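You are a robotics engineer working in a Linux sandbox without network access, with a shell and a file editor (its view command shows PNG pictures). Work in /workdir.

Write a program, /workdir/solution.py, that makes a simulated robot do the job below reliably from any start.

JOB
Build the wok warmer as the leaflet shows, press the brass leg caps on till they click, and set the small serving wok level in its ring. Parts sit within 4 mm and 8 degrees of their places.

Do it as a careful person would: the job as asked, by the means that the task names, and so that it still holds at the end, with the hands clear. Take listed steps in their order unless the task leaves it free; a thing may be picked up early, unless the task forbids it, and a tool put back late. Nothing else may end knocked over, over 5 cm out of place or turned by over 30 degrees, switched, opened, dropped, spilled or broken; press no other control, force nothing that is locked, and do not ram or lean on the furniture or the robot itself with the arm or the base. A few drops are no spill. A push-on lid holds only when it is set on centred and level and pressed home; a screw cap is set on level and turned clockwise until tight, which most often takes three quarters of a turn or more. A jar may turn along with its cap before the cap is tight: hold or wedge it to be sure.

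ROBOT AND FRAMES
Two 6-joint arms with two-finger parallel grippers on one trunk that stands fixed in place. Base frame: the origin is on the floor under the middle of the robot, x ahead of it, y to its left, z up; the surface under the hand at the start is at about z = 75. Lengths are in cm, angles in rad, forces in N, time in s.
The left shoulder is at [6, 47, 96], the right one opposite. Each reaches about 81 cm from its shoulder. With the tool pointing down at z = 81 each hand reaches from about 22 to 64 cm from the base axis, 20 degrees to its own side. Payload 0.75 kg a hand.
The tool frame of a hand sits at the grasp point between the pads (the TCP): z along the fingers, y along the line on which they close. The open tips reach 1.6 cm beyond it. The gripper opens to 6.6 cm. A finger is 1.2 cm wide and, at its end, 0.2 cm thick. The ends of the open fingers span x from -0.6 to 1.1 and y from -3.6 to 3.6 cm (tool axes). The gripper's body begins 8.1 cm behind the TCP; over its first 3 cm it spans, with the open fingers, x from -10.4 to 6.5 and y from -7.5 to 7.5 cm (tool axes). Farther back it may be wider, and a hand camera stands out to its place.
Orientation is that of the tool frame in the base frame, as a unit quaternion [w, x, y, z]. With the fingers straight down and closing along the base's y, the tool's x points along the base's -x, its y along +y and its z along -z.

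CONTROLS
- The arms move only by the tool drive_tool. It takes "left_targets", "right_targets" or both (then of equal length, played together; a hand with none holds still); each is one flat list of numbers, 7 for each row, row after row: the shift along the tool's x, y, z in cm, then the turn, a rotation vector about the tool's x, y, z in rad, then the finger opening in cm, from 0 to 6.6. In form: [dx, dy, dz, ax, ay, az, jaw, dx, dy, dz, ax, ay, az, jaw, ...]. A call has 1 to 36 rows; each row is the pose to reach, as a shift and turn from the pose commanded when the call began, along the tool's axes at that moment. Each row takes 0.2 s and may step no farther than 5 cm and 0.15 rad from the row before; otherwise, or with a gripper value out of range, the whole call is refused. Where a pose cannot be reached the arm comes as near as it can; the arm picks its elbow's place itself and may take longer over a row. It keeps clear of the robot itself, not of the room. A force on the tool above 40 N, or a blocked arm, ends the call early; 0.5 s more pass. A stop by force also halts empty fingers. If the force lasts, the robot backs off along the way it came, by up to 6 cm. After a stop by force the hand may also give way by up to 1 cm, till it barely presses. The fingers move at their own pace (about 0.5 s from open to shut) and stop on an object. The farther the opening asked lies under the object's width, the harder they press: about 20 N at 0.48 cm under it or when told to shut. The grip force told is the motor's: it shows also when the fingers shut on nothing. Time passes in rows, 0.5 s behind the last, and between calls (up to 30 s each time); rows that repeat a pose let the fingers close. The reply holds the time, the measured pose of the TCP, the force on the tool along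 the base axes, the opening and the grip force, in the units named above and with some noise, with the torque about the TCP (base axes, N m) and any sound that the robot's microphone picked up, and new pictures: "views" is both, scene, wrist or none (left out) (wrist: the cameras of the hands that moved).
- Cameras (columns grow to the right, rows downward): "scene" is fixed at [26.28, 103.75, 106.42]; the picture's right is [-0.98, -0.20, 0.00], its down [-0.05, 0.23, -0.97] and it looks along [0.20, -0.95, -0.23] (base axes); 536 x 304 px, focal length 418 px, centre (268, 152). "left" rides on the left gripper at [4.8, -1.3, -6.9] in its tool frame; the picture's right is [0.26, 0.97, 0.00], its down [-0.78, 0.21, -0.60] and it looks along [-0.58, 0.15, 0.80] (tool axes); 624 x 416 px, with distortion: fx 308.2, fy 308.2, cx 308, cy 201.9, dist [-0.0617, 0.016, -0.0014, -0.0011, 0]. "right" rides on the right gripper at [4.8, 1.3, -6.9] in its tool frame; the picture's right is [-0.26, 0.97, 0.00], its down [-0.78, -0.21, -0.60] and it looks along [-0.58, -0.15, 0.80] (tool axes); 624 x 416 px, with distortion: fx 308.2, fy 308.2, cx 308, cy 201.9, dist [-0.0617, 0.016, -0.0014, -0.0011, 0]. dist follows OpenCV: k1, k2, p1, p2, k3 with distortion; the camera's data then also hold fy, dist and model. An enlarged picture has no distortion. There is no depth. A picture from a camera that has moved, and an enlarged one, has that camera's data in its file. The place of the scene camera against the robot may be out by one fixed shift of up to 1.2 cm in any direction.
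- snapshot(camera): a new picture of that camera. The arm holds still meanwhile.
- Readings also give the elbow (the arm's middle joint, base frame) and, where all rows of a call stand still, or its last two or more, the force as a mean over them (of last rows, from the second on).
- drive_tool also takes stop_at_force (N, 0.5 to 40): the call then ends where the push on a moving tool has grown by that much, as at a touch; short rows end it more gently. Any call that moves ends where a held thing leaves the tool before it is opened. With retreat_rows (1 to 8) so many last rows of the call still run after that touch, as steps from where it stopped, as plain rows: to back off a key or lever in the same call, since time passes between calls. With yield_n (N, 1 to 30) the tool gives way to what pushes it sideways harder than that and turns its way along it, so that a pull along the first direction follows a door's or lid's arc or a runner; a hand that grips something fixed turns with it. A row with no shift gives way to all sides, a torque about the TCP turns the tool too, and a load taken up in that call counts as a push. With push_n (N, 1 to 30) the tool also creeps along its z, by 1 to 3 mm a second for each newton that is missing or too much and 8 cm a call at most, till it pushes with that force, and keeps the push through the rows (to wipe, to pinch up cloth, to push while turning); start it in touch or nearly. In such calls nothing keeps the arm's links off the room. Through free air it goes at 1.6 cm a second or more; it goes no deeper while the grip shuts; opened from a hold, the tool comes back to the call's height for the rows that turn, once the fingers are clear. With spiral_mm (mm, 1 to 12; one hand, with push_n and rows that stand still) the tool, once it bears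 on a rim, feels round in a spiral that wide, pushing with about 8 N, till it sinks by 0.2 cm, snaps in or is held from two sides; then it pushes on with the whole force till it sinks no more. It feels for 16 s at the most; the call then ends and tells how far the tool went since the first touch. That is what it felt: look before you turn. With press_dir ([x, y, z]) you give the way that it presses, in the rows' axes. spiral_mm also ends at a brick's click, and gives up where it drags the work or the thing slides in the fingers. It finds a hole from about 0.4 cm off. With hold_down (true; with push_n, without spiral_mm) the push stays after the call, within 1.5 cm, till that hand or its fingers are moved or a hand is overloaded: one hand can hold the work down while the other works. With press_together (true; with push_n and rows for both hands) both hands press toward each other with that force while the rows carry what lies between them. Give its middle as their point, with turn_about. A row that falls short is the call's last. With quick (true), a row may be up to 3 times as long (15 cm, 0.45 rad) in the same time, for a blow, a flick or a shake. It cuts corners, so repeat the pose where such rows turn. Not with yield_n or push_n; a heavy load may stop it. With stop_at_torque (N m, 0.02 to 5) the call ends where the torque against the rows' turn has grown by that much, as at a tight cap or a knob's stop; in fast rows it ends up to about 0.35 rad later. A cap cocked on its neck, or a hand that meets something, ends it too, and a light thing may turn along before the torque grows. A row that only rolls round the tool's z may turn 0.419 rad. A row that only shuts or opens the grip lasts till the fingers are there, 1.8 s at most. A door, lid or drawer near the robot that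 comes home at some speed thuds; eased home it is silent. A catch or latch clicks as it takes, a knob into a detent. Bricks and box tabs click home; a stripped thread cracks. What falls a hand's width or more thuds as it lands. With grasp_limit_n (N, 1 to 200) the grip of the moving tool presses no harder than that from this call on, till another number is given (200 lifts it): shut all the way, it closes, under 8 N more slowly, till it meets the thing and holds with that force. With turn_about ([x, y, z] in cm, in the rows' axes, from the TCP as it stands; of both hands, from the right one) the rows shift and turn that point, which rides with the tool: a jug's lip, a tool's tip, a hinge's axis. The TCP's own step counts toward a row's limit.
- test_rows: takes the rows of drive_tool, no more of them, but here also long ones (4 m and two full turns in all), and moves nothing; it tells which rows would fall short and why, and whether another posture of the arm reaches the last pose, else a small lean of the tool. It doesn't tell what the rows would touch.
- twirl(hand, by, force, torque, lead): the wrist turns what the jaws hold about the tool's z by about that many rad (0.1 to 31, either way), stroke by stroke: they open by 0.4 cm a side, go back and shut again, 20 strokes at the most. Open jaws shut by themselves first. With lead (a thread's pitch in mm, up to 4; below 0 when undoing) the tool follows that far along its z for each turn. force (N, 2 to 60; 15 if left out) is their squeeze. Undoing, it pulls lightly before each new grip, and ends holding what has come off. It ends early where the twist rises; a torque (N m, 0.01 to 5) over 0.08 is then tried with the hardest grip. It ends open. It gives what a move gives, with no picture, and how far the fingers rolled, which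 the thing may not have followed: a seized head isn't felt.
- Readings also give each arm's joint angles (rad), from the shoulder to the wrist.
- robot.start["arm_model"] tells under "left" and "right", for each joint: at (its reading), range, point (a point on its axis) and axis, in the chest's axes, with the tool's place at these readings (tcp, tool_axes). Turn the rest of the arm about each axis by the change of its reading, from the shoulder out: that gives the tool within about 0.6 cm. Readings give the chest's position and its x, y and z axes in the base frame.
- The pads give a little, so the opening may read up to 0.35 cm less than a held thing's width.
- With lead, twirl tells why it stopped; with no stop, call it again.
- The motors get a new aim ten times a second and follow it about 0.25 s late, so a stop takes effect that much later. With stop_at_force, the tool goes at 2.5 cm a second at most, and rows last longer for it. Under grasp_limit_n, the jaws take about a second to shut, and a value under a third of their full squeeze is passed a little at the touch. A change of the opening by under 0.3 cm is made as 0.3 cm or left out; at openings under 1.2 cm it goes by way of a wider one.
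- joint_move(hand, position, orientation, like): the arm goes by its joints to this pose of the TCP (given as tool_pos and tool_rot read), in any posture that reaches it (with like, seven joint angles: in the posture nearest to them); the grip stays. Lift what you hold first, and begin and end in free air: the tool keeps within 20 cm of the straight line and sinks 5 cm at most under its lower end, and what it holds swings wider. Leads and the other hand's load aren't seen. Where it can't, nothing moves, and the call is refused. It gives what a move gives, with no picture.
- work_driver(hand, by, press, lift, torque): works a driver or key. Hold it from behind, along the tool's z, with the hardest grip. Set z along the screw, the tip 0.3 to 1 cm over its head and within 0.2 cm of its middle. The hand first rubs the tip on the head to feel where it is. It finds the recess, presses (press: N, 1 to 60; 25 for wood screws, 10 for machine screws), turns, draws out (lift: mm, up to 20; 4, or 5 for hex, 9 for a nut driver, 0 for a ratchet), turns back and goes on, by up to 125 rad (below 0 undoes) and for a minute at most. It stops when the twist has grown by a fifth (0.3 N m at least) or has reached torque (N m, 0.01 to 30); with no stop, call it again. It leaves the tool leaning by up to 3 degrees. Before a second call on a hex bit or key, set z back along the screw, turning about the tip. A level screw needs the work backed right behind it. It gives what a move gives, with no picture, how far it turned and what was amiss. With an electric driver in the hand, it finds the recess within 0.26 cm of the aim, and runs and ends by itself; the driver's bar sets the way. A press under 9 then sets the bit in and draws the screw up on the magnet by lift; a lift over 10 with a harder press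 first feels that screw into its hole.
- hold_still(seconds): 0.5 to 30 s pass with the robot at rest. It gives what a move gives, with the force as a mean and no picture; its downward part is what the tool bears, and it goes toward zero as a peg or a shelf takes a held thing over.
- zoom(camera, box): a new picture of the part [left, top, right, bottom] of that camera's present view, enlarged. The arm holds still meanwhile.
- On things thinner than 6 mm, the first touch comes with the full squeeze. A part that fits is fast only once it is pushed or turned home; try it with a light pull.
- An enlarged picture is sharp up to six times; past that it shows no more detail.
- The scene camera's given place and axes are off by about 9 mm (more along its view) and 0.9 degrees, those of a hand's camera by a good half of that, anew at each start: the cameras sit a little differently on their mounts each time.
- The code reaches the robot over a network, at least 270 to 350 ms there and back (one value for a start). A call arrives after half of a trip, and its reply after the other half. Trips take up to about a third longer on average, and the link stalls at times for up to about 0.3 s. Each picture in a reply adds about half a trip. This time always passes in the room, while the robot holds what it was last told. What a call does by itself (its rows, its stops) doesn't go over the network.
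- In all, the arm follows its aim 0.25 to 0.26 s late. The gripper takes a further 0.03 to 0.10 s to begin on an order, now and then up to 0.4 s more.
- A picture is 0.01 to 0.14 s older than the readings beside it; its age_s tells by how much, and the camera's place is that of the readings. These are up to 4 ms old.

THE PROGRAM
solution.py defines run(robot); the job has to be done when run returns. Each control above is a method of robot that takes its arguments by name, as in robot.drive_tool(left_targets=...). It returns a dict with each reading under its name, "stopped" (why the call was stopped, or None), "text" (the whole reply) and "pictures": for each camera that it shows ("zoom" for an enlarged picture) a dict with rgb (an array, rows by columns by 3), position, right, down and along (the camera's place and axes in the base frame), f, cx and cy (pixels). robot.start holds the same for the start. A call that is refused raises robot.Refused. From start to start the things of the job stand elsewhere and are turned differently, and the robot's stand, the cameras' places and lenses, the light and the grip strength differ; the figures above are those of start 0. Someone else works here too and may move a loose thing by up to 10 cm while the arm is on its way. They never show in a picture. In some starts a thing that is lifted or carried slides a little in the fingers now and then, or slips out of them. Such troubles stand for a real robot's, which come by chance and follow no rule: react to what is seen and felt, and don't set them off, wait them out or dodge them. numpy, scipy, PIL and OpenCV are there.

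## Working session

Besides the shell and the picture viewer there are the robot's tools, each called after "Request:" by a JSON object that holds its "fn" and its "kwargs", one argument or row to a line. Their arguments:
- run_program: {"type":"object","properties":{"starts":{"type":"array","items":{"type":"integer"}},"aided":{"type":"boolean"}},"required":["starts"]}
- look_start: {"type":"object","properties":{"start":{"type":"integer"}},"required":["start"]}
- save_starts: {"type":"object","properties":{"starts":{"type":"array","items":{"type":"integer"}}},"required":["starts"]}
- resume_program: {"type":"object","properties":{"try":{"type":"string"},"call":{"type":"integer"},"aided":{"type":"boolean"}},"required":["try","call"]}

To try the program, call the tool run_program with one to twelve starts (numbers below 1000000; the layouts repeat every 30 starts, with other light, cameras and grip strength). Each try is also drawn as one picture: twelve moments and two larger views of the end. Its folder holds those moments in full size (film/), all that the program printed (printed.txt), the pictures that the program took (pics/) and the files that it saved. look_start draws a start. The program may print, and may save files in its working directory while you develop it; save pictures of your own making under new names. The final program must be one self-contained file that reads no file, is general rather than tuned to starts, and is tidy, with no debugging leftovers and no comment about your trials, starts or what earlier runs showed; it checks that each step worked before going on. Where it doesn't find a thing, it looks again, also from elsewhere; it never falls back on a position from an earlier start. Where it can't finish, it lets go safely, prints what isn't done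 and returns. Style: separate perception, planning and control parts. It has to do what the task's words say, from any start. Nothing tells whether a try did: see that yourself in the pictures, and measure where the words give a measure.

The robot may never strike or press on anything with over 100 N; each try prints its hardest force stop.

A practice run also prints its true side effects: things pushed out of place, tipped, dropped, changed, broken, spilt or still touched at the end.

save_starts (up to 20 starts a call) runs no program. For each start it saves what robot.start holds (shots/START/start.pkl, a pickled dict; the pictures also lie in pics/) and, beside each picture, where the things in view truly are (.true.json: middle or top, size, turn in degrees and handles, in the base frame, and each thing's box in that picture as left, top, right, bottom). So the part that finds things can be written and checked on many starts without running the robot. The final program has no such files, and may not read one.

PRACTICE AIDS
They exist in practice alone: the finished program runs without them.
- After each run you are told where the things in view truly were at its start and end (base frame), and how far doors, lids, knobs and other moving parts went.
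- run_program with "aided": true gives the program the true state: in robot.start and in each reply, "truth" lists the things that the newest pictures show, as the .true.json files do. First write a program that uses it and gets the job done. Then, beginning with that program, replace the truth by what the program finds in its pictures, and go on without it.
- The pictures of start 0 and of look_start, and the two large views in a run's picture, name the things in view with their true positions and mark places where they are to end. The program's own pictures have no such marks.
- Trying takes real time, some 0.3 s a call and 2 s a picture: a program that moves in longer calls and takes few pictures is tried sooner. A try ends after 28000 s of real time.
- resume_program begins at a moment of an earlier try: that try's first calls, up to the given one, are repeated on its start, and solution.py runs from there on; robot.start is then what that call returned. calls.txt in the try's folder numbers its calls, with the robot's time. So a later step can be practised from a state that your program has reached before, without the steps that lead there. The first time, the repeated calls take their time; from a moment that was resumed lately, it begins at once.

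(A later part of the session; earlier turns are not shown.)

```bash
cd /workdir; cat src/80_worker.py src/90_job.py; cat dev/tail.py dev/t3.py dev/mk.py dev/ed.py
```

```text
# ----------------------------------------------------------------------------
# Control: taking parts, setting them in, pressing caps and drawing the base
# ----------------------------------------------------------------------------

@dataclass
class Hold:
    arm: Arm
    thing: Thing
    in_hand: np.ndarray  # the thing's pose in the tool's frame
    origin: Place

    @property
    def point(self):
        return self.in_hand[:3, 3]

    @property
    def cloud(self):
        return apply(self.in_hand, self.thing.shape.cloud)

    @property
    def is_tight(self):
        return fits_grip(self.arm, GRIPS[self.thing.shape].width)

    def follow(self):
        self.thing.pose = self.arm.pose @ self.in_hand


def fits_grip(arm, width):
    """Whether the fingers stand as they do on something this wide."""
    return max(width - 0.45, 0.08) < arm.opening < width + 0.3


def is_at(thing, place):
    miss = difference(thing.pose, like(place.pose, thing.pose, thing.shape))
    return np.linalg.norm(miss[:2]) < 0.42 and abs(miss[2]) < 0.33 and np.linalg.norm(miss[3:]) < 0.11


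class Worker:
    """Carries out the planner's moves, checking each of them."""

    TIPS = np.array([Hand.TIP_X, 0.0, Hand.TIP_Z - 0.5])

    def __init__(self, rig, world, scout, inspector):
        self.rig, self.world, self.scout, self.inspector = rig, world, scout, inspector
        self.hold = None

    def router(self, arm):
        if self.hold and self.hold.arm is arm:
            return Router(arm, self.rig.other(arm), self.world.obstacles(self.hold.thing), self.hold.cloud)
        return Router(arm, self.rig.other(arm), self.world.obstacles())

    def enter(self, arm, T, way, least):
        """Takes the hand to a pose in the clear, at least so far from T along `way`."""
        for last_try in (False, True):
            router = self.router(arm)
            spare = min(balls_gap(arm_balls(arm.chain, arm.chain.joints(pose(d * way) @ T)), router.other) for d in (0, least))
            path = router.route(router.doorway(T, way, least)) if spare > 3 or last_try else None
            if path:
                return arm.move(path)
            if last_try:
                raise Trouble(f"the {arm.side} arm finds no way")
            self.scout.park(self.rig.other(arm))

    def leave(self, arm, way, least):
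        arm.slide(self.router(arm).doorway(arm.pose, way, least))

    def face(self, arm, T, opening):
        """Brings the open hand to just behind the pose T."""
        arm.jaw = opening
        self.enter(arm, T, -T[:3, 2], Options.BACK)
        arm.slide(T @ shift(z=-Options.BACK))

    def clasp(self, arm, T, width):
        """Goes on to the pose T and shuts the hand on something this wide."""
        arm.slide(T @ shift(z=-2.4))
        arm.settle(T @ shift(z=-1.7), self.TIPS)
        arm.creep(T @ shift(z=-0.8), self.TIPS)
        arm.creep(T, self.TIPS, free=False)
        if np.linalg.norm(apply(arm.pose, self.TIPS) - apply(T, self.TIPS)) > 0.4:
            self.leave(arm, -T[:3, 2], Options.BACK)
            raise Trouble("a finger has met something")
        opening = arm.jaw
        arm.grip(0)
        if not fits_grip(arm, width):
            self.let_go(arm, opening)
            raise Trouble("the fingers have shut on the wrong thing")

    def let_go(self, arm, opening):
        arm.relax()
        arm.grip(opening)
        self.hold = None
        self.leave(arm, -arm.pose[:3, 2], Options.BACK)

    def draw(self, drag):
        """Slides the base over the table by one of its sockets."""
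        arm, base = drag.arm, self.world.base
        grip = inverse(base.pose) @ drag.start
        self.scout.park(self.rig.other(arm))
        self.face(arm, drag.start, SOCKET_GRIPS.opening)
        fit = self.world.fit_base(self.rig.look(arm), base.pose, freedom(0.3, 0.01))
        if fit.support < 0.38:
            raise Lost(base)
        self.clasp(arm, fit.pose @ grip, SOCKET_GRIPS.width)
        origin, force, gone = arm.pose, 9.0, 0.0
        while gone < drag.length - 0.8 and force < 30 and arm.opening > 1.5:
            spin = turn_z(yaw_of(arm.pose) - yaw_of(origin))
            ahead = pose(origin[:3, 3] + (gone + 0.5) * drag.way, (spin @ origin)[:3, :3])
            if arm.push(ahead, force * drag.way):
                break
            step = (arm.pose[:3, 3] - origin[:3, 3]) @ drag.way - gone
            gone, force = gone + step, force + (2 if step < 0.7 else -1.5 if step > 1.5 else 0)
        self.world.place_base(pose((arm.pose - origin)[:3, 3] * (1, 1, 0)) @ base.pose)
        base.lost = True
        self.let_go(arm, SOCKET_GRIPS.opening)

    def take(self, move):
        arm, thing, grips = move.arm, move.thing, GRIPS[move.thing.shape]
        self.face(arm, move.start, grips.opening)
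        believed = thing.pose
        self.inspector.inspect(arm, thing)
        start = like(thing.pose, believed, thing.shape) @ inverse(believed) @ move.start
        self.clasp(arm, start, grips.width)
        self.hold = Hold(arm, thing, inverse(start) @ thing.pose, Place(thing.pose, 1.2 * (thing.shape in (LEG, PLATE))))
        arm.slide(raised(arm.pose, 1.6), pace=0.15)
        self.leave(arm, UP, 1.5)

    def measure(self, place, looseness):
        """Finds out how the part sits in the hand, and where the base is."""
        hold = self.hold
        hold.follow()
        if not hold.is_tight:
            raise Trouble(f"the {hold.thing.shape.name} has slipped")
        if place.base:
            twists = freedom((0.25, 0.15, 0.25), (0.03, 0.08, 0.03), hold.arm.pose,
                             pivot=apply(hold.arm.pose, self.TIPS), origin=hold.thing.pose[:3, 3])
            self.inspector.gauge(hold.arm, hold.thing, looseness * twists)
            hold.in_hand = inverse(hold.arm.pose) @ hold.thing.pose

    def tool_at(self, place):
        """The tool pose that has the held part at its place."""
        hold = self.hold
        T = like(place.pose, hold.thing.pose, hold.thing.shape) @ inverse(hold.in_hand)
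        if hold.arm.chain.slack(T) < -0.03 or self.world.obstacles(hold.thing).hand(T, hold.arm.opening) < -0.1:
            raise Trouble(f"the {hold.thing.shape.name} sits badly in the hand")
        return T

    def seat(self, place):
        """Lowers the part into its place; tells whether the hand got down."""
        arm, point, end = self.hold.arm, self.hold.point, self.tool_at(place)
        arm.settle(raised(end, place.mouth + 0.35), point, tolerance=0.08)
        arm.creep(raised(end, -0.1), point, free=False)
        for force in (3, 7):
            if (apply(arm.pose, point) - apply(end, point))[2] > 0.1:
                arm.push(end, -force * UP)
        return (apply(arm.pose, point) - apply(end, point))[2] < 0.3

    def press(self):
        """Presses the held cap down until it clicks; tells whether it did."""
        arm, clicks, T = self.hold.arm, self.rig.clicks, self.hold.arm.pose
        for force in range(10, 35, 4):
            if arm.push(T, -force * UP) or self.rig.clicks > clicks:
                break
        arm.relax()
        return self.rig.clicks > clicks

    def deliver(self, place, end):
        """Sets the held part down at its place, for which the hand is planned to be at `end`."""
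        hold = self.hold
        arm, thing = hold.arm, hold.thing
        self.enter(arm, end, UP, place.mouth + 2.5)
        hold.follow()
        if place.base:
            self.inspector.watch(self.rig.other(arm), thing, like(place.pose, thing.pose, thing.shape), end)
        self.measure(place, 1.0)
        for _ in range(3):
            end = self.tool_at(place)
            arm.slide(pose((0, 0, max(arm.pose[2, 3] - end[2, 3], place.mouth + 1.5))) @ end)
            arm.slide(raised(end, place.mouth + 1.0))
            self.measure(place, 0.4)
            self.seat(place)
            if thing.shape is CAP and place.base:
                self.press()
            self.measure(place, 0.4)
            if not place.base or is_at(thing, place):
                grips = GRIPS[thing.shape]
                return self.let_go(arm, min(grips.width + Planner.RELEASE, grips.opening))
            arm.relax()
            arm.slide(raised(arm.pose, place.mouth + 1.5), pace=0.15)
            self.measure(place, 0.6)
        raise Trouble(f"the {thing.shape.name} does not go in")

    def check(self, move):
        """Makes sure that the part has stayed in its place without the hand."""
        thing = move.thing
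        fit = self.inspector.gauge(move.arm, thing, freedom(0.15, 0.03))
        if fit.support < 0.3:
            raise Lost(thing)
        if not is_at(thing, move.place):
            raise Trouble(f"the {thing.shape.name} has not stayed in its place")
        thing.pose, thing.mounted = like(move.place.pose, thing.pose, thing.shape), True

    def get_rid(self):
        """Empties the hand: the part goes back to where it came from, unless it has slipped out."""
        hold = self.hold
        hold.follow()
        hold.arm.relax()
        self.leave(hold.arm, UP, 3.0)
        if hold.is_tight:
            self.deliver(hold.origin, like(hold.origin.pose, hold.origin.pose, hold.thing.shape) @ inverse(hold.in_hand))
        else:
            self.hold, hold.thing.lost = None, True
# ----------------------------------------------------------------------------
# The job
# ----------------------------------------------------------------------------

class Unfinished(Exception):
    """A step has failed time after time."""


class Job:
    TRIES = 10

    def __init__(self, robot):
        self.rig, self.world = Rig(robot), World()
        self.scout = Scout(self.rig, self.world)
        self.inspector = Inspector(self.rig, self.world, self.scout)
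        self.planner = Planner(self.rig, self.world)
        self.worker = Worker(self.rig, self.world, self.scout, self.inspector)
        self.setbacks = 0

    def persist(self, step, *arguments):
        """Repeats a step until it has gone through, each time setting right first what the last try has left."""
        for self.setbacks in range(self.TRIES):
            try:
                self.set_right()
                return step(*arguments)
            except (Trouble, self.rig.robot.Refused) as trouble:
                reason = self.note(trouble)
        raise Unfinished(reason)

    def note(self, trouble):
        return str(trouble)

    def set_right(self):
        """Empties the hands and finds what is lost."""
        world = self.world
        if self.worker.hold:
            self.worker.get_rid()
        if world.base and world.base.lost:
            self.calibrate(self.inspector.nearest_arm(world.base.centre), 0)
        for thing in [thing for thing in world.things if thing.lost]:
            world.things.remove(thing)
            self.inspector.find(thing.shape, thing.centre, len(world.all_of(thing.shape)) + 1)

    def calibrate(self, arm, count):
        self.scout.park(self.rig.other(arm))
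        self.scout.calibrate(arm, count)

    def survey(self):
        self.scout.park(self.rig.left)
        self.world.forget_parts()
        views, centre = self.scout.survey(), self.world.boards[0].centre
        if not self.inspector.confirm(CAP, views, centre, PARTS_BOARD.half + 11, 4):
            self.inspector.find(CAP, centre, 4)

    def bring_base_near(self):
        for _ in range(4):
            drag = self.planner.drag(self.setbacks)
            if drag is None or self.setbacks > 3:
                return
            self.worker.draw(drag)
            self.scout.seek_base(drag.arm)

    def get_ready(self):
        left, right = self.rig.arms
        for arm, count in ((left, 8), (right, 7), (left, 0)):
            self.persist(self.calibrate, arm, count)
        self.persist(self.survey)
        self.persist(self.bring_base_near)
        for arm, count in ((left, 0), (right, 4)):
            self.persist(self.calibrate, arm, count)

    def next_move(self, shape, place):
        if not self.world.loose(shape):
            self.inspector.find(shape, self.world.boards[shape in (RING, WOK)].centre, len(self.world.all_of(shape)) + 1)
        for thing in self.world.loose(shape):
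            if not thing.studied and tilt_of(thing.pose) > 0.1 and not self.inspector.study(thing):
                raise Lost(thing)
        moves = [self.planner.transfer(thing, place, self.setbacks) for thing in self.world.loose(shape)]
        if not any(moves):
            raise Trouble(f"no hand can bring a {shape.name} to its place")
        return min(filter(None, moves), key=lambda move: move.cost)

    def mount(self, shape, place):
        for _ in range(3):
            move = self.next_move(shape, place)
            self.worker.take(move)
            self.worker.deliver(move.place, move.end)
            if move.place is place:
                return self.worker.check(move)
        raise Trouble(f"the {shape.name} gets no nearer to its place")

    def build(self):
        for shape in DESIGN:
            for place in self.planner.places(shape):
                if self.planner.is_vacant(place, shape):
                    self.persist(self.mount, shape, place)

    def finish(self):
        for arm in self.rig.arms:
            self.scout.park(arm)


def run(robot):
    job = Job(robot)
    job.get_ready()
    job.build()
    job.finish()
# ---- development harness ----
import pickle,time,traceback,sys,os
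np.set_printoptions(precision=2,suppress=True,linewidth=190)
cv2.setNumThreads(1)
_LOG=open('log.pkl','wb'); _TXT=open('log.txt','w'); _STATE=dict(n=0,pic=0,t=0.,truth=None)
_NAMES={id(v):k for k,v in list(globals().items()) if isinstance(v,Shape)}
_SOLIDS={id(h):('hand',i) for i,h in enumerate([Hand.FINGER,*Hand.BODY,Hand.CAMERA])}
for _k,_v in list(globals().items()):
    if isinstance(_v,Shape):
        for _i,(_p,_s) in enumerate(_v.solids): _SOLIDS[id(_s)]=(_k,_i)
def _plain(o):
    if isinstance(o,Shape): return {'@':'shape','name':_NAMES.get(id(o))}
    if isinstance(o,(Hull,Lathe)): return {'@':'solid','key':_SOLIDS.get(id(o))}
    if isinstance(o,View): return {'@':'view','meta':o.meta,'camera':o.camera.copy(),'hands':_plain(o.hands),'margin':o.margin}
    if isinstance(o,Arm): return {'@':'arm','side':o.side}
    if isinstance(o,Kinematics): return {'@':'chain','side':o.side}
    if hasattr(o,'__dataclass_fields__'): return {'@':'data','cls':type(o).__name__,'fields':{k:_plain(getattr(o,k)) for k in o.__dataclass_fields__}}
    if isinstance(o,dict): return {k:_plain(v) for k,v in o.items() if k!='rgb'}
    if isinstance(o,(list,tuple)): return [_plain(v) for v in o]
    if o is None or isinstance(o,(np.ndarray,np.generic,str,int,float,bool)): return o
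    return repr(type(o))
def _log(kind,**d): pickle.dump((kind,_STATE['n'],_plain(d)),_LOG); _LOG.flush()
def _say(*a): print('[%d %.0fs]'%(_STATE['n'],_STATE['t']),*a,file=_TXT,flush=True)
_view_init=View.__init__
def _init(self,picture,*a,**k): _view_init(self,picture,*a,**k); self.meta={k:v for k,v in picture.items() if k!='rgb'}
View.__init__=_init
class _Recorder:
    def __init__(s,robot):
        s.robot,s.start,s.Refused=robot,robot.start,robot.Refused
        for c,p in s.start.get('pictures',{}).items(): p['index'],p['name']=-1,c
        _log('start',reply=s.start)
    def __getattr__(s,name):
        def call(**a):
            try: r=getattr(s.robot,name)(**a)
            except s.Refused as e: _log('refused',name=name,args=a,why=str(e)); _say('REFUSED',name,e); raise
            _STATE['n']+=1; _STATE['t']=r.get('t',_STATE['t'])
            for c,p in r.get('pictures',{}).items(): p['index'],p['name']=_STATE['pic'],c; _STATE['pic']+=1
            if r.get('pictures') and 'truth' in r: _STATE['truth']=r['truth']
            if r.get('stopped') or 'out of reach' in r['text']: _say('STOPPED',r.get('stopped'),r['text'][-200:].replace('\n',' '))
            if r.get('sound'): _say('SOUND',r['sound'])
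            _log('call',name=name,args=a,reply=r); return r
        return call
def _trace(owner,name,show=None,keep=True):
    f=getattr(owner,name) if owner else globals()[name]
    def g(*a,**k):
        t=time.process_time(); r=f(*a,**k)
        if keep: _log(name,args=a[1:] if owner else a,kw=k,result=r)
        if show: _say(name,show(r,*a,**k),'cpu %.1f'%(time.process_time()-t))
        return r
    setattr(owner,name,g) if owner else globals().__setitem__(name,g)
def _p(T): return 'xyz %s tilt %.1f yaw %.1f'%(T[:3,3],np.degrees(tilt_of(T)),np.degrees(yaw_of(T)))
_trace(Calibration,'add',lambda r,s,c,q,f:'%s surprise %.1f sup %.2f seen %.2f base %s'%(c.side,r,f.support,f.seen,_p(s.base_pose())))
_trace(Rig,'look'); _trace(Rig,'enlarge')
def _world(w): return dict(things=[(_NAMES[id(t.shape)],t.pose,t.mounted) for t in w.things],boards=[b.pose for b in w.boards],clutter=w.clutter,front=w.front,back=w.back,right=w.right,left=w.left)
def _d(a,b): d=difference(a,b); return np.r_[d[:3],np.degrees(d[3:])]
_CTX=dict(fits=None,place=None)
_fit_shape=fit_shape
def fit_shape(shape,views,guess,twists,solids=()):
    f=_fit_shape(shape,views,guess,twists,solids)
    if _CTX['fits'] is not None: _CTX['fits'].append((shape,views,guess,twists,f))
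    return f
def _fits(owner,name):
    f0=getattr(owner,name)
    def g(s,*a,**k):
        _CTX['fits']=[]; th=[x for x in a if isinstance(x,Thing)][0]
        try: return f0(s,*a,**k)
        finally:
            F=_CTX['fits']; _CTX['fits']=None
            if name=='study': F=sorted(F,key=lambda x:-x[4].support-0.2*np.log(x[4].count))[:1]
            _log(name,world=_world(s.world),index=s.world.things.index(th),fits=[dict(views=v,guess=g_,twists=tw,pose=f.pose,support=f.support) for sh,v,g_,tw,f in F])
            extra='off place %s'%_d(th.pose,like(_CTX['place'].pose,th.pose,th.shape)) if name=='gauge' and _CTX['place'] else _p(th.pose)
            _say(' ',name,*['%.2f'%f.support for *_,f in F],'moved',F and _d(th.pose if len(F)!=1 or name!='gauge' else F[0][4].pose,F[-1][2]),extra,*(['tie',_d(F[1][4].pose,F[0][4].pose)[:3]] if len(F)==4 else []))
    setattr(owner,name,g)
for _n in('inspect','study','gauge'): _fits(Inspector,_n)
def _before(owner,name,show):
    f0=getattr(owner,name)
    def g(*a,**k): show(*a,**k); return f0(*a,**k)
    setattr(owner,name,g)
def _take(s,m): _log('take',world=_world(s.world),move=m); _say('TAKE',m.thing.shape.name,m.arm.side,_p(m.thing.pose),'pitch %.0f/%.0f cost %.1f'%(180-np.degrees(tilt_of(m.start)),180-np.degrees(tilt_of(m.end)),m.cost),'to',_p(m.place.pose))
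_before(Worker,'take',_take)
_before(Worker,'deliver',lambda s,p,e:_CTX.update(place=p))
_before(Worker,'draw',lambda s,d:_say('DRAW',d.arm.side,d.way,d.length))
_before(Inspector,'find',lambda s,sh,n,c:_say('FIND',sh.name,n,c))
_before(Job,'note',lambda s,t:_say('TROUBLE',t,'|',*['%s:%d'%(f.name,f.lineno) for f in traceback.extract_tb(t.__traceback__) if f.name!='g'][-4:]))
_trace(Worker,'clasp',lambda r,s,a,T,w:'width %.2f off %s'%(a.opening,_d(a.pose,T)),keep=False)
_trace(Worker,'seat',lambda r,s,p:'%s hand off %s force %s'%(r,apply(s.hold.arm.pose,s.hold.point)-p.pose[:3,3],s.hold.arm.force),keep=False)
_trace(Worker,'press',lambda r,s:r,keep=False)
_trace(Job,'survey',lambda r,s:(_log('world',**_world(s.world)),len(s.world.things))[1],keep=False)
def _save(job,name):
    c=job.scout.calibration
    pickle.dump(dict(world=_world(job.world),studied=[t.studied for t in job.world.things],cal=(c.state,c.prior,c.covariance,[(s[0].side,*s[1:]) for s in c.sightings]),
        arms=[(a.aim,a.way,a.jaw,a.chain.given_mount,a.chain.shoulder) for a in job.rig.arms],relief=job.scout.relief,start=_plain({k:v for k,v in job.rig.robot.start.items() if k!='truth'})),open(name,'wb'))
def _load(robot,name):
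    S=pickle.load(open(name,'rb'));now=robot.start;robot.start=S['start'];job=Job(robot);w=job.world;W=S['world'];G=globals()
    w.things=[Thing(G[n],T,m,st) for (n,T,m),st in zip(W['things'],S['studied'])];w.base=w.things[0];w.boards=[Thing(b,T) for b,T in zip((PARTS_BOARD,WOK_BOARD),W['boards'])]
    for k in('clutter','front','back','right','left'): setattr(w,k,W[k])
    w.unknown_top=TABLE;c=job.scout.calibration;c.state,c.prior,c.covariance=S['cal'][:3];c.sightings=[(getattr(job.rig,s[0]).chain,*s[1:]) for s in S['cal'][3]];job.scout.relief=S['relief']
    for k,(a,v) in enumerate(zip(job.rig.arms,S['arms'])): a.aim,a.way,a.jaw=v[:3];a.chain.set_errors(c.state[18*k:18*k+18]);a.read(now)
    return job
def _mark(s,shape,place):
    if not s.worker.hold: _save(s,'state_%d.pkl'%_STATE['n']); _say('STATE',shape.name)
_before(Job,'mount',_mark)
_RESUME=None
def run(robot):
    robot=_Recorder(robot); note='done'
    job=_load(robot,_RESUME) if _RESUME else Job(robot)
    try:
        if not _RESUME: job.get_ready()
        job.build(); job.finish()
    except Exception: note=traceback.format_exc()[-200:]; _say(traceback.format_exc())
    _log('end',world=_world(job.world))
    print(note,sum(t.mounted for t in job.world.things),'cpu %.0f'%time.process_time())
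import sys,glob
parts=[open(f).read().strip('\n') for f in sorted(glob.glob('/workdir/src/*.py'))]
if len(sys.argv)>1: parts+=[open('/workdir/dev/'+f).read() for f in ['tail.py']+sys.argv[1:2]]+sys.argv[2:]
s='\n\n\n'.join(parts).rstrip('\n')+'\n'
compile(s,'solution.py','exec'); open('/workdir/solution.py','w').write(s); print(len(s.splitlines()),'lines')
def sub(p,*pairs):
    p='/workdir/'+p;s=open(p).read()
    for a,b in zip(pairs[::2],pairs[1::2]):
        assert s.count(a)==1,(p,s.count(a),a)
        s=s.replace(a,b)
    open(p,'w').write(s)
def between(p,a,b,new):
    p='/workdir/'+p;s=open(p).read();i=s.index(a);j=len(s) if b is None else s.index(b,i)
    open(p,'w').write(s[:i]+new+s[j:])
```

```bash
cd /workdir; cat dev/lib.py dev/gv.py dev/q4.py dev/q5.py dev/tr.py dev/lg.sh; ls runs | tail -20; du -sh runs; df -h /workdir
```

```text
import glob,sys,os
exec(open('/workdir/dev/hdr.py').read())
for _f in sorted(glob.glob('/workdir/src/[1-9]*.py')): exec(compile(open(_f).read(),_f,'exec'))
def overlay(view,items,scale=1,crop=None,gamma=.7,solids=()):
    im=(255*(view.rgb/255.)**gamma).astype(np.uint8);o=np.zeros(2)
    if crop is not None:
        P=np.vstack([view.project(apply(T,s.outline(apply(inverse(T),view.eye))[:,:3])) for s,T in items[:1]])
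        c=(P.max(0)+P.min(0))/2;h=(P.max(0)-P.min(0)).max()*.6+4;scale=crop/2/h;o=c-h;size=(crop,crop)
    else: size=tuple((view.size*scale).astype(int))
    im=cv2.warpAffine(im,np.array([[scale,0,-o[0]*scale],[0,scale,-o[1]*scale]]),size,flags=cv2.INTER_CUBIC)
    for k,(s,T) in enumerate(items):
        X=apply(T,s.outline(apply(inverse(T),view.eye))[:,:3]);X=X[view.shows(X,solids)]
        for u in (view.project(X)-o)*scale: cv2.circle(im,tuple(np.round(u*8).astype(int)),8,[(255,0,0),(0,255,0),(0,255,255)][k%3],-1,cv2.LINE_AA,3)
    return im
def sheet(ims,cols,name='/workdir/m.png',labels=None):
    h=max(i.shape[0] for i in ims);w=max(i.shape[1] for i in ims);M=np.zeros((-(-len(ims)//cols)*h,cols*w,3),np.uint8)
    for k,i in enumerate(ims):
        r,c=divmod(k,cols);M[r*h:r*h+i.shape[0],c*w:c*w+i.shape[1]]=i
        if labels: cv2.putText(M,str(labels[k]),(c*w+3,r*h+13),0,.45,(255,255,0),1)
    cv2.imwrite(name,M[...,::-1])
def old_view(e):
    hands=[]
    for side,T in e['tools'].items():
        hands+=moved(e['T']@inverse(e['mount']),Hand.fingers(e['widths'][side])) if side==e['side'] else moved(T,Hand.solids(e['widths'][side]))
    return View(e['pic'],e['T'],hands)
def load(run): return pickle.load(open(glob.glob('/workdir/runs/%s*'%run)[0]+'/log.pkl','rb'))
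import json,functools
def rundir(run,start=None): return sorted(glob.glob('/workdir/runs/%03d_start%s'%(int(run),'*' if start is None else start)))[0]
@functools.lru_cache(None)
def _picfiles(d): return [f for f in sorted(glob.glob(d+'/pics/*.png'),key=lambda f:int(os.path.basename(f).split('_')[0])) if not os.path.basename(f).startswith('000_')]
def picture(d,meta):
    f=d+'/pics/000_%s.png'%meta['name'] if meta['index']<0 else _picfiles(d)[meta['index']]
    assert meta['name'] in os.path.basename(f),(f,meta['name'])
    return dict(meta,rgb=np.ascontiguousarray(cv2.imread(f)[...,::-1]))
def restore(d,o):
    if isinstance(o,list): return [restore(d,v) for v in o]
    if not isinstance(o,dict): return o
    k=o.get('@')
    if k=='shape': return globals().get(o['name'])
    if k=='solid':
        if o['key'] is None: return None
        n,i=o['key']; return [Hand.FINGER,*Hand.BODY,Hand.CAMERA][i] if n=='hand' else globals()[n].solids[i][1]
    if k=='view':
        h=restore(d,o['hands']); v=View(picture(d,o['meta']),o['camera'],h[:2],h[2:],o['margin']); v.meta=o['meta']; return v
    if k=='data': return globals()[o['cls']](**restore(d,o['fields']))
    return {a:restore(d,b) for a,b in o.items()}
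def events(d,*kinds):
    out=[]
    with open(d+'/log.pkl','rb') as f:
        while True:
            try: e=pickle.load(f)
            except (EOFError,pickle.UnpicklingError): return out
            if not kinds or e[0] in kinds: out.append(e)
def P(T): return 'xyz %s tilt %.1f yaw %.1f'%(T[:3,3].round(2),np.degrees(tilt_of(T)),np.degrees(yaw_of(T)))
def world_of(W):
    w=World();G=globals();w.things=[Thing(G[n],T,m) for n,T,m in W['things']];w.base=w.things[0]
    w.boards=[Thing(b,T) for b,T in zip((PARTS_BOARD,WOK_BOARD),W['boards'])];w.clutter,w.front,w.back,w.unknown_top=W['clutter'],W['front'],W['back'],TABLE
    w.right,w.left=W.get('right',-65),W.get('left',65)
    return w
def gauges(d,kind='gauge',only=None):
    for e in events(d,kind):
        if only is None or e[1] in only:
            g=restore(d,e[2]);w=world_of(g['world']);yield e[1],w,w.things[g['index']],g['fits']
def crop(im,view,centre,half,size):
    c=view.project(centre);h=half*view.focal/np.linalg.norm(centre-view.eye);k=size/2/h
    return cv2.warpAffine(im,np.array([[k,0,size/2-c[0]*k],[0,k,size/2-c[1]*k]]),(size,size),flags=cv2.INTER_CUBIC),lambda u:(u-c)*k+size/2
def marked(view,items,centre,half,size,gamma=.7):
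    """items: (shape, pose, solids); matched edge points green, others red"""
    im,f=crop((255*(view.rgb/255.)**gamma).astype(np.uint8),view,centre,half,size)
    for k,(s,T,sol) in enumerate(items):
        m=Matches(s,T,freedom(.01,.001),1,view,sol)
        if not len(m.pixels): continue
        c=(m.strengths*np.exp(-.5*(m.offsets/m.tolerance[:,None])**2)).max(1)
        for u,v in zip(f(m.pixels),c): cv2.circle(im,tuple(np.round(u*8).astype(int)),8,((0,255,0),(0,255,255))[k%2] if v>.4 else ((255,0,0),(255,0,255))[k%2],-1,cv2.LINE_AA,3)
    return im
from lib import *
run,s=sys.argv[1:3];only=list(map(int,sys.argv[3].split(',')));half=float(sys.argv[4]) if len(sys.argv)>4 else 9;size=int(sys.argv[5]) if len(sys.argv)>5 else 480
ims=[];L=[]
for n,w,th,F in gauges(rundir(run,s),only=only):
    loose=[x for t in w.things if not t.mounted for x in t.solids]
    for v in (F[2]['views'] if len(F)>=3 else F[0]['views']):
        ims.append(marked(v,[(w.assembly(),w.base.pose if len(F)>=3 else F[0]['pose'],loose),(th.shape,th.pose,w.solids(th))],th.centre,half,size));L.append(n)
sheet(ims,2000//size//2*2,labels=L)
from lib import *
np.set_printoptions(precision=3,suppress=True,linewidth=200)
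V=[]
for s in (1,11,21,28):
    d=rundir(17,s)
    for n,w,th,F in list(gauges(d))[::2]:
        if len(F)<3: continue
        sol=w.solids(w.base)
        for k in(0,1): V.append([F[k]['views'][0],w.base.pose,sol])
    last=None
    for kind,n,e in events(d,'look','add'):
        if kind=='look': last=e['result']
        elif n<110: V.append([restore(d,last),restore(d,e['args'][2]).pose,[]])
names=['near rim','far rim','sock out','sock in','seat out','seat in','slot out','slot in']
P0=np.array([[9.8,0.23],[9.8,.93],[1.134,2.2],[.83,2.2],[3.288,1.59],[3.05,1.59],[.618,2.057],[.33,2.05]]);extra=np.array([5.817])
class B:
    def __init__(s,P,x): s.P,s.x=P,x
    def rows(s,eye):
        P=s.P;R=[]
        def add(g,e,sl=None): R.append(np.c_[e,np.full(len(e),g),np.zeros((len(e),3)) if sl is None else np.tile(sl,(len(e),1))])
        for g in(0,1):
            p,t,o=circle(P[g,0],100,(0,0,P[g,1]));m=(((eye-p)*o).sum(1)<0)==g;add(g,edges(p,t,o,DARK)[m])
        for c in Base.SOCKETS: add(2,edges(*circle(P[2,0],14,(*c,P[2,1])),-DARK));add(3,edges(*circle(P[3,0],14,(*c,P[3,1])),DARK))
        add(4,edges(*circle(P[4,0],36,(0,0,P[4,1])),-DARK));add(5,edges(*circle(P[5,0],36,(0,0,P[5,1])),DARK))
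        for k in range(4):
            slot=turn_z(k*np.pi/2)@shift(s.x[0])@turn_z(np.pi/2)
            for g,tint in((6,-DARK),(7,DARK)):
                for side in(-1,1): add(g,edges(*segment(*apply(slot,[(x,side*P[g,0],P[g,1]) for x in(-3.2,3.2)]),10),side*slot[:3,1],tint),heading(k*np.pi/2))
        return np.vstack(R)
    def outline(s,eye): return s.rows(eye)[:,:12]
P,x=P0.copy(),extra.copy()
for it in range(5):
    b=B(P,x);H=np.eye(17)*4.;H[5,5]=1e8;g=np.zeros(17);S=np.zeros((8,2))
    for item in V:
        v,T,sol=item
        T=item[1]=fit_shape(b,[v],T,freedom(.15,.01),sol).pose
        R=b.rows(apply(inverse(T),v.eye));R=R[v.shows(apply(T,R[:,:3]),sol)]
        m=Matches(b,T,freedom(.04,.001),1,v,sol)
        if len(R)<30: continue
        G=R[:,12].astype(int);Js=np.zeros((len(R),17));i=np.arange(len(R))
        Js[i,2*G]=(m.gradient*(R[:,6:9]@T[:3,:3].T)).sum(1);Js[i,2*G+1]=m.gradient@T[:3,2];Js[:,16]=(m.gradient*(R[:,13:16]@T[:3,:3].T)).sum(1)
        wd=m.tolerance*(2 if it<2 else 1.2);c=m.strengths*np.exp(-.5*(m.offsets/wd[:,None])**2);w=c/(c.sum(1,keepdims=True)+.3)/wd[:,None]**2
        J=np.c_[m.by_twist,Js];N=J.T@(w.sum(1)[:,None]*J);r=J.T@(w*m.offsets).sum(1);A=np.linalg.inv(N[:6,:6]+np.diag([10]*3+[3e3]*3))
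        H+=N[6:,6:]-N[6:,:6]@A@N[:6,6:];g+=r[6:]-N[6:,:6]@A@r[:6]
        np.add.at(S[:,0],G,(m.strengths*np.exp(-.5*(m.offsets/m.tolerance[:,None])**2)).max(1));np.add.at(S[:,1],G,1)
    st=np.linalg.solve(H,g)*1.5;P+=st[:16].reshape(8,2);x+=st[16:]
    print(it,len(V),(S[:,0]/S[:,1]).round(2),'all %.3f'%(S[:,0].sum()/S[:,1].sum()))
for n,p in zip(names,P): print(n,p)
print(x)
from lib import *
def dd(a,b): d=difference(a,b); return np.r_[d[:3],np.degrees(d[3:])]
np.set_printoptions(precision=2,suppress=True,linewidth=200)
run,s=sys.argv[1:3];only=list(map(int,sys.argv[3].split(',')));ims=[]
for n,w,th,F in gauges(rundir(run,s),only=only):
    if len(F)<3: continue
    V=F[2]['views'];tw=freedom(.25,.05,pivot=th.centre,origin=F[2]['guess'][:3,3])
    fs=[fit_shape(th.shape,[v],F[2]['guess'],tw,w.solids(th)) for v in V]
    for v,f in zip(V,fs):
        ims.append(marked(v,[(th.shape,f.pose,w.solids(th))],th.centre,th.shape.size*1.3,400))
    c=[apply(f.pose,th.shape.middle) for f in fs];R=[unit(c[0]-v.eye) for v in V]
    print(n,th.shape.name,'sup',[round(f.support,2) for f in fs],'far-near',c[0]-c[1],'along rays',[round((c[0]-c[1])@r,2) for r in R],'tilts',[np.degrees(f.pose[:2,2]) for f in fs],'guess',np.degrees(F[2]['guess'][:2,2]))
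    for k in (0,1):
        g=w.fit_base(F[k]['views'][0],w.base.pose,freedom(.25,.008));print('    base sd',np.sqrt(np.diag(np.linalg.inv(g.information+np.eye(6))))*[1,1,1,57,57,57])
sheet(ims,4)
from lib import *
# prints the true moves of things between pictures
d=rundir(sys.argv[1],sys.argv[2]);last={};pat=sys.argv[3] if len(sys.argv)>3 else ''
for kind,n,e in events(d,'call','start'):
    r=e['reply']
    if not r.get('pictures') or 'truth' not in r: continue
    for t in r['truth']:
        if pat not in t['name']: continue
        L=last.setdefault(t['name'],[]);c=np.array(t['centre'])
        if not any(np.linalg.norm(c-x)<.45 for x in L):
            if kind!='start': print(n,'%.0fs'%r['t'],t['name'],c,t['yaw'],t['tilt'])
            L.append(c)
#!/bin/bash
# usage: lg.sh RUN START [grep pattern]
sed 's/ cpu.*//; s/  */ /g; s/\[ /[/g' /workdir/runs/$(printf %03d $((10#$1)))_start$2/log.txt | grep -E "^\[" | grep -E "${3:-.}" | cut -c1-${4:-175}
015_start6
015_start9
016_start0
016_start11
016_start18
016_start2
016_start26
016_start27
016_start28
017_start1
017_start11
017_start21
017_start28
018_start21
018_start28
018_start3
018_start4
019_start21
019_start28
019_start3
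1.4G	runs
Filesystem      Size  Used Avail Use% Mounted on
/dev/vda        252G  2.9G   79G   4% /
```

```bash
cd /workdir; dev/lg.sh 19 3 "TAKE|gauge|seat|TROUBLE|STATE|SOUND|STOPPED|press" 190 | head -150
```

```text
[32 94s] TROUBLE the right arm did not arrive (held back) | calibrate:2251 calibrate:1770 go:1704 move:1095
[153 383s] STATE burner holder
[153 383s] TAKE burner holder right xyz [38.54 -8.93 75.95] tilt 1.2 yaw -0.0 pitch 21/20 cost 2.2 to xyz [38.22 6. 76. ] tilt 0.0 yaw -79.8
[170 417s] gauge 0.65 0.63 0.68 0.69 moved [-0.04 -0.03 0. -0.2 0.05 -0. ] off place [0.11 0.06 3.13 -0.76 0.22 -0. ] tie [-0.08 0.04 0.01]
[174 422s] gauge 0.67 0.61 0.68 0.68 moved [-0.01 -0.1 -0.17 -0.21 0.07 0.02] off place [0.19 -0.03 2.1 0.57 -0.06 0. ] tie [-0.07 0.01 0. ]
[179 429s] seat True hand off [-0.03 -0.04 0.06] force [-1.1 -2.2 6.1]
[181 431s] gauge 0.67 0.49 0.60 0.60 moved [0. -0.02 0.05 -0.07 -0.45 -0. ] off place [-0.05 -0.05 0.07 0.01 -0.17 -0. ] tie [-0.08 -0.05 0.04]
[186 439s] gauge 0.65 0.64 0.55 0.55 moved [0.1 0.11 -0. 0.37 -0.19 0. ] off place [0.06 0.03 0.1 0.35 -0.33 0. ] tie [-0.06 -0.02 -0.01]
[186 439s] STATE fuel cell
[186 439s] TAKE fuel cell right xyz [44.26 -21.12 75.8 ] tilt 0.8 yaw -0.0 pitch 10/10 cost 2.2 to xyz [38.2 5.96 76.32] tilt 0.3 yaw -79.8
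[204 472s] gauge 0.70 0.70 0.47 0.52 moved [-0.1 -0.23 0.2 3.66 -3.76 0. ] off place [0.02 -0.26 4.27 2.78 -4.02 0.08] tie [-0.08 -0.01 0.03]
[204 472s] TROUBLE the fuel cell sits badly in the hand | persist:2230 mount:2292 deliver:2168 tool_at:2136
[215 489s] seat True hand off [0.09 0.01 0.15] force [-1.6 -1.1 14.8]
[218 494s] STATE fuel cell
[218 494s] TAKE fuel cell right xyz [44.28 -20.94 75.86] tilt 0.8 yaw -1.2 pitch 9/10 cost 2.3 to xyz [38.18 5.93 76.32] tilt 0.2 yaw -79.8
[233 515s] gauge 0.72 0.72 0.55 0.55 moved [-0.06 -0.09 0.26 4. -2.74 0.09] off place [-0.36 -0.31 4.76 3.08 -3.2 0.08] tie [-0.08 -0.02 0.06]
[233 515s] TROUBLE the fuel cell sits badly in the hand | persist:2230 mount:2292 deliver:2168 tool_at:2136
[244 532s] seat True hand off [0.01 0.07 0.18] force [1.6 0.7 15.8]
[247 537s] STATE fuel cell
[247 537s] TAKE fuel cell right xyz [44.62 -20.74 75.87] tilt 0.8 yaw -2.3 pitch 9/10 cost 2.3 to xyz [38.18 5.95 76.31] tilt 0.2 yaw -79.8
[263 559s] gauge 0.70 0.71 0.55 0.56 moved [-0.04 -0.01 0.32 4.07 -1.42 0.13] off place [-0.06 0.1 4.75 3.45 -1.63 0.06] tie [-0.09 0.03 0.03]
[263 559s] TROUBLE the right arm can't reach so far | persist:2230 mount:2292 deliver:2169 slide:1126
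[273 574s] seat True hand off [0.23 0.2 0.17] force [-2. -3.6 14.2]
[276 579s] STATE fuel cell
[276 579s] TAKE fuel cell right xyz [45.1 -20.35 75.86] tilt 0.7 yaw -3.4 pitch 9/10 cost 2.4 to xyz [38.18 5.95 76.32] tilt 0.2 yaw -79.8
[292 600s] gauge 0.70 0.73 0.54 0.55 moved [0.04 0.03 0.21 4.48 -2.79 0.12] off place [0.1 -0.24 4.67 3.58 -3.39 0.1 ] tie [-0.05 -0.03 0.04]
[292 600s] TROUBLE the fuel cell sits badly in the hand | persist:2230 mount:2292 deliver:2168 tool_at:2136
[302 615s] seat True hand off [-0.01 -0.01 0.16] force [-2.5 -2.6 13.5]
[305 620s] STATE fuel cell
[305 620s] TAKE fuel cell right xyz [45.52 -20.02 75.87] tilt 1.2 yaw -4.4 pitch 19/20 cost 2.6 to xyz [38.19 5.95 76.3 ] tilt 0.2 yaw -79.8
[319 641s] gauge 0.78 0.67 0.52 0.53 moved [-0.05 -0.21 0.28 2.05 -2.45 -0.08] off place [-0.01 -0.22 4.86 1.27 -2.64 -0.01] tie [-0.06 -0. 0.03]
[323 646s] gauge 0.78 0.62 0.55 0.55 moved [-0.01 0.08 -0.18 1.27 0.12 -0.03] off place [-0.24 0.19 3.11 0.98 0.51 0.01] tie [-0.07 -0.02 0.04]
[329 655s] seat True hand off [0.13 -0.04 0.05] force [3.8 6.5 13.5]
[331 658s] gauge 0.75 0.56 0.53 0.54 moved [-0.04 -0.03 0.04 -1.78 0.89 0.01] off place [0.09 -0.05 0.09 -1.69 0.47 0.01] tie [-0.04 -0.03 0.03]
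[336 665s] gauge 0.73 0.64 0.63 0.63 moved [-0.02 0.13 0.07 0.45 -0.21 0. ] off place [0.07 0.06 0.15 -1.28 0.22 0.01] tie [-0.03 -0.01 0.01]
[336 665s] STATE flame collar
[340 678s] TAKE flame collar right xyz [43.51 -31.38 75.63] tilt 0.3 yaw 0.0 pitch 0/0 cost 26.3 to xyz [42.15 -21.91 75.9 ] tilt 0.0 yaw 0.0
[359 705s] seat True hand off [0.03 0.02 -0.11] force [-4.2 -2.7 5.3]
[362 710s] TAKE flame collar right xyz [42.18 -21.89 75.79] tilt 0.4 yaw -14.7 pitch 10/10 cost 3.3 to xyz [38.2 5.92 78.83] tilt 0.3 yaw -79.8
[378 737s] gauge 0.70 0.69 0.57 0.49 moved [-0.12 -0.21 0.16 -1.4 0.95 -0. ] off place [-0.17 -0.32 3.1 -2.12 1.12 0.02] tie [-0.17 0.11 -0.04]
[382 742s] gauge 0.70 0.67 0.57 0.56 moved [0.05 0.02 0.03 0.28 -0.16 0.01] off place [0.36 -0.11 2.24 0.36 -0.17 0. ] tie [-0.16 0.13 -0.05]
[386 747s] seat True hand off [0.01 0.1 0.05] force [-1.8 -3.8 0.6]
[388 749s] gauge 0.73 0.57 0.56 0.55 moved [0.02 0.04 0.11 1.55 -1.64 -0.01] off place [0.04 0.14 0.14 1.37 -1.94 0.02] tie [-0.17 0.13 -0.01]
[393 757s] gauge 0.73 0.68 0.56 0.56 moved [-0. 0.06 -0.07 -0.56 1.59 0.02] off place [0.04 0.18 0.08 0.84 -0.36 0.01] tie [-0.17 0.14 -0.03]
[393 757s] STATE wind plate
[393 757s] TAKE wind plate right xyz [54.56 -13.85 75.9 ] tilt 0.0 yaw 0.7 pitch 30/30 cost 5.5 to xyz [37.15 11.67 76.04] tilt 0.3 yaw -169.8
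[409 782s] gauge 0.79 0.66 0.42 0.41 moved [-0.04 0.01 0.08 0.9 -0.38 -0.04] off place [-0.2 0.14 5.28 1.91 -1.41 0.52] tie [-0.08 0.06 -0. ]
[413 788s] gauge 0.74 0.53 0.41 0.42 moved [-0.13 -0.01 -0.14 -0.3 1.21 0.14] off place [-0.47 -0.06 1.42 -1.14 1.68 0.11] tie [-0.09 0.04 0.05]
[418 796s] seat True hand off [-0.11 0.02 0.01] force [0.4 3. 7.9]
[420 798s] gauge 0.70 0.45 0.25 0.38 moved [-0.13 0.14 -0.16 -0.22 0.56 2.52] off place [-0.26 0.16 -0.15 0.32 1.05 2.24] tie [-0.04 0.04 0.03]
[425 806s] gauge 0.73 0.55 0.37 0.33 moved [0.03 -0.12 0.04 0.35 -0.01 -2.12] off place [-0.24 0.05 -0.09 0.55 1.24 0.28] tie [-0.07 0.02 -0. ]
[425 806s] STATE wind plate
[425 806s] TAKE wind plate right xyz [54.65 -20.85 75.9 ] tilt 0.0 yaw 0.7 pitch 30/30 cost 3.3 to xyz [43.9 7.02 75.99] tilt 0.1 yaw 100.1
[439 832s] gauge 0.68 0.54 0.39 0.40 moved [0.02 -0.1 -0.01 -0.18 0.43 -0.17] off place [-0.03 -0.03 3.53 -0.25 -0.59 0. ] tie [-0.14 0.22 -0.05]
[443 837s] gauge 0.68 0.53 0.38 0.39 moved [-0.05 0.01 -0.07 -0.08 -0.3 0.33] off place [-0.38 0.01 1.85 -0.42 0.28 0.41] tie [-0.14 0.28 -0.09]
[448 844s] seat True hand off [0.03 -0.17 0.06] force [-6. -6.3 7.2]
[450 846s] gauge 0.65 0.61 0.39 0.40 moved [-0.05 -0.14 0.1 -0.33 0.42 -0.41] off place [-0.04 -0.25 0.14 -1.04 0.18 -0.1 ] tie [-0.13 0.23 -0.06]
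[455 853s] gauge 0.65 0.51 0.35 0.37 moved [-0.07 0.16 0. -0.62 0.28 0.08] off place [-0.1 -0.14 0.15 -1.61 0.58 -0.07] tie [-0.13 0.27 -0.1 ]
[455 853s] STATE wind plate
[455 853s] TAKE wind plate right xyz [54.74 -27.84 75.9 ] tilt 0.0 yaw 0.7 pitch 10/10 cost 1.2 to xyz [39.27 0.31 75.99] tilt 0.2 yaw 10.2
[471 879s] gauge 0.59 0.72 0.41 0.41 moved [0.11 0.11 0.34 0.25 0.4 0.63] off place [0.23 0.11 3.54 -1.19 -0.17 0.69] tie [-0.02 -0.01 0.1 ]
[475 884s] gauge 0.56 0.63 0.43 0.44 moved [-0.02 -0.01 -0.08 -0.13 0.3 -0.26] off place [0.03 0.07 2.33 0.31 -0.04 -0.4 ] tie [-0.06 0.04 0.06]
[479 890s] seat True hand off [0.06 0. 0.24] force [3.3 4.3 13.9]
[481 893s] gauge 0.57 0.61 0.43 0.38 moved [-0.03 0. 0.03 -0.42 0.43 -0.06] off place [0.06 0.01 0.27 0.18 0.9 -0.43] tie [-0.06 0.06 0.04]
[486 900s] gauge 0.57 0.68 0.37 0.31 moved [-0.05 -0. -0.01 -0.45 -0.11 -0.05] off place [0.02 0. 0.25 -0.16 0.83 -0.48] tie [-0.06 0.03 0.07]
[486 900s] STATE leg
[486 900s] TAKE leg right xyz [63.53 -11.73 75.9 ] tilt 0.0 yaw 0.7 pitch 40/40 cost 2.4 to xyz [42.62 12.39 76.05] tilt 0.3 yaw -79.8
[503 936s] gauge 0.64 0.00 0.68 0.68 moved [0.09 0.18 -0.04 1.26 -0.34 0.04] off place [0.19 0.01 3.79 0.84 -1.41 0. ] tie [0. 0. 0.]
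[507 941s] gauge 0.64 0.54 0.58 0.62 moved [-0.1 -0.12 -0.26 0.06 0.38 0.01] off place [-0.22 0. 1.86 -0.15 0.41 -0. ] tie [-0.05 -0.05 0.08]
[512 947s] seat True hand off [0.02 0.09 0.06] force [3.9 7.7 7.5]
[514 950s] gauge 0.62 0.48 0.58 0.57 moved [-0.07 -0.14 0. -1.14 0.43 -0.02] off place [0. -0.01 0.01 -1.27 0.32 0. ] tie [-0.1 -0.06 0.09]
[519 957s] gauge 0.61 0.54 0.62 0.62 moved [0.08 0.04 0.11 2.03 -0.66 0.01] off place [0.08 0.05 0.1 0.81 -0.27 0.01] tie [-0.09 -0.08 0.11]
[519 957s] STATE leg
[519 957s] TAKE leg right xyz [63.76 -29.73 75.9 ] tilt 0.0 yaw 0.7 pitch 20/20 cost 1.5 to xyz [31.72 10.25 76.08] tilt 0.2 yaw -79.5
[535 986s] gauge 0.60 0.66 0.66 0.66 moved [0.03 -0.1 -0. -0.39 -0.49 -0.01] off place [0.01 -0.47 3.37 -1.27 -1.73 0.01] tie [-0.07 -0.02 0.04]
[539 990s] gauge 0.58 0.62 0.67 0.68 moved [-0. 0.02 -0.15 -0.3 0.12 0. ] off place [-0.21 0.11 2.11 -0.47 -0.07 -0. ] tie [-0.06 -0.01 -0.07]
[545 999s] seat True hand off [0.02 -0.11 0.1 ] force [3.2 7.6 12.8]
[547 1001s] gauge 0.58 0.59 0.54 0.55 moved [-0.07 0.03 0.02 0.46 0.47 -0.01] off place [-0.07 -0.08 0.12 0.06 0.37 0. ] tie [-0.06 -0.03 -0.02]
[552 1009s] gauge 0.58 0.64 0.58 0.54 moved [-0.07 0.07 -0.01 -0.43 0.01 0. ] off place [-0.07 -0.02 0.09 -0.24 0.52 -0. ] tie [-0.14 -0.03 0.01]
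[552 1009s] STATE leg
[552 1009s] TAKE leg right xyz [63.68 -23.73 75.9 ] tilt 0.0 yaw 0.7 pitch 20/20 cost 1.3 to xyz [44.58 1.53 76.03] tilt 0.4 yaw -79.8
[568 1037s] gauge 0.57 0.67 0.69 0.70 moved [-0.06 -0.16 -0.17 -0.54 0.07 -0. ] off place [0.07 -0.28 3.65 -1.76 -1.02 0. ] tie [-0.06 -0.06 -0.13]
[572 1042s] gauge 0.53 0.67 0.68 0.68 moved [-0.03 0.01 -0.09 0.13 0.06 -0.01] off place [-0.05 0.19 2.17 0.4 -0.28 -0. ] tie [-0.03 -0.08 -0.1 ]
[574 1045s] seat True hand off [-0.04 -0.06 0.09] force [1.7 -0.2 5.3]
[576 1047s] gauge 0.52 0.60 0.61 0.60 moved [-0.03 0.01 -0.05 -0.25 0.43 0. ] off place [-0.08 -0.04 0.07 -0.69 0.06 0. ] tie [-0.05 -0.12 -0.12]
[581 1055s] gauge 0.50 0.64 0.60 0.61 moved [0.03 0.08 -0.03 -0.22 0.18 -0. ] off place [-0.04 0.01 0.06 -0.96 0.28 0.01] tie [-0.09 -0.1 -0.13]
[581 1055s] STATE leg
[581 1055s] TAKE leg right xyz [63.61 -17.73 75.9 ] tilt 0.0 yaw 0.7 pitch 20/20 cost 1.6 to xyz [33.78 -0.41 75.92] tilt 0.5 yaw -79.8
[597 1081s] gauge 0.51 0.58 0.70 0.49 moved [0.01 0.02 0.12 1.85 -0.29 0.02] off place [0.16 0.1 4.05 1.61 -1.26 -0.01] tie [0.01 -0.1 -0. ]
[601 1086s] gauge 0.53 0.55 0.58 0.58 moved [0.03 -0.05 -0.09 0.14 -0.15 0.01] off place [-0.19 -0.16 2.18 -0.34 0.31 0. ] tie [0.03 -0.08 0.04]
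[605 1092s] seat True hand off [0.04 -0.08 0.15] force [0.3 3.5 14.7]
[607 1094s] gauge 0.47 0.60 0.51 0.51 moved [-0.07 -0.14 0.03 -0.68 0.42 -0.02] off place [-0.03 -0.2 0.18 -0.92 0.31 0. ] tie [0.02 -0.17 -0. ]
[612 1102s] gauge 0.46 0.58 0.53 0.55 moved [0.07 -0.03 0.22 0.67 -0.8 0. ] off place [0.03 -0.27 0.44 -0.26 -0.63 -0.01] tie [0.01 -0.09 -0.02]
[612 1102s] TROUBLE the leg has not stayed in its place | persist:2230 mount:2294 check:2191
[612 1102s] STATE leg
[612 1102s] TAKE leg right xyz [33.86 -0.69 76.38] tilt 0.5 yaw 55.5 pitch 1/0 cost 1.6 to xyz [33.83 -0.42 75.94] tilt 0.5 yaw -79.9
[628 1138s] gauge 0.45 0.61 0.66 0.61 moved [0.06 0.02 -0.09 -0.42 0.12 0.01] off place [0.07 0.13 4. 0.7 0.73 0. ] tie [-0.08 0.03 0.02]
[632 1143s] gauge 0.47 0.58 0.66 0.66 moved [0.03 -0. -0.09 0.39 -0.36 -0. ] off place [0.34 0.15 2.41 0.76 -0.66 0.01] tie [-0.07 0.04 0.08]
[638 1151s] seat True hand off [-0.05 0.09 0.16] force [-2.2 -5.4 12.7]
[640 1153s] gauge 0.49 0.56 0.64 0.63 moved [-0.17 -0.08 0.05 -0.72 1.12 0.02] off place [-0.23 -0.01 0.27 -0.48 1.46 -0.01] tie [-0.05 0.19 0.09]
[645 1161s] gauge 0.49 0.53 0.52 0.52 moved [-0.01 0.01 -0.08 0.27 -0.41 -0. ] off place [-0.22 -0. 0.2 -0.11 1.21 -0.01] tie [-0.07 0.18 0.09]
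[645 1161s] STATE wok ring
[645 1161s] TAKE wok ring left xyz [37.54 33.5 77.15] tilt 0.3 yaw 2.3 pitch 0/0 cost 1.4 to xyz [38.15 6.02 83.8 ] tilt 0.3 yaw -79.8
[661 1197s] gauge 0.44 0.88 0.50 0.50 moved [-0.04 0.13 0.08 -0.82 0.44 -0.55] off place [-0.4 0.36 3.78 -0.28 -0.18 -1.38] tie [-0.06 -0.04 0.19]
[665 1202s] gauge 0.42 0.81 0.51 0.51 moved [-0.04 0.04 -0.06 -0.08 0.13 -0.11] off place [-0.07 -0.05 2.54 0. 0.16 -0.44] tie [-0.06 0.01 0.16]
[669 1209s] seat True hand off [-0.18 -0.01 -0.4 ] force [0. -1.6 4.9]
[671 1211s] gauge 0.48 0.46 0.16 0.25 moved [-0.04 0.32 0.64 0.01 -2.43 2.73] off place [-0.23 0.27 0.2 0.48 -2.07 1.84] tie [0.04 0.09 0.18]
[676 1218s] gauge 0.44 0.35 0.19 0.23 moved [-0.08 -0.08 -0.07 -0.21 0.37 1.03] off place [-0.3 0.29 0.19 0.12 -1.87 3.26] tie [-0.01 0.02 0.13]
[676 1218s] TROUBLE the wok ring is not where it was | persist:2230 mount:2294 check:2189
[723 1313s] TROUBLE a wok ring is nowhere to be seen | persist:2229 set_right:2247 find:1949
[723 1313s] STATE wok ring
[763 1426s] TROUBLE a wok ring is nowhere to be seen | persist:2230 mount:2290 next_move:2279 find:1949
[763 1426s] STATE wok ring
[803 1532s] TROUBLE a wok ring is nowhere to be seen | persist:2230 mount:2290 next_move:2279 find:1949
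[803 1532s] STATE wok ring
[843 1640s] TROUBLE a wok ring is nowhere to be seen | persist:2230 mount:2290 next_move:2279 find:1949
[843 1640s] STATE wok ring
[883 1746s] TROUBLE a wok ring is nowhere to be seen | persist:2230 mount:2290 next_move:2279 find:1949
[883 1746s] STATE wok ring
[923 1852s] TROUBLE a wok ring is nowhere to be seen | persist:2230 mount:2290 next_move:2279 find:1949
[923 1852s] STATE wok ring
[963 1957s] TROUBLE a wok ring is nowhere to be seen | persist:2230 mount:2290 next_move:2279 find:1949
[963 1957s] STATE wok ring
[1003 2061s] TROUBLE a wok ring is nowhere to be seen | persist:2230 mount:2290 next_move:2279 find:1949
[1003 2061s] STATE wok ring
[1043 2166s] TROUBLE a wok ring is nowhere to be seen | persist:2230 mount:2290 next_move:2279 find:1949
```

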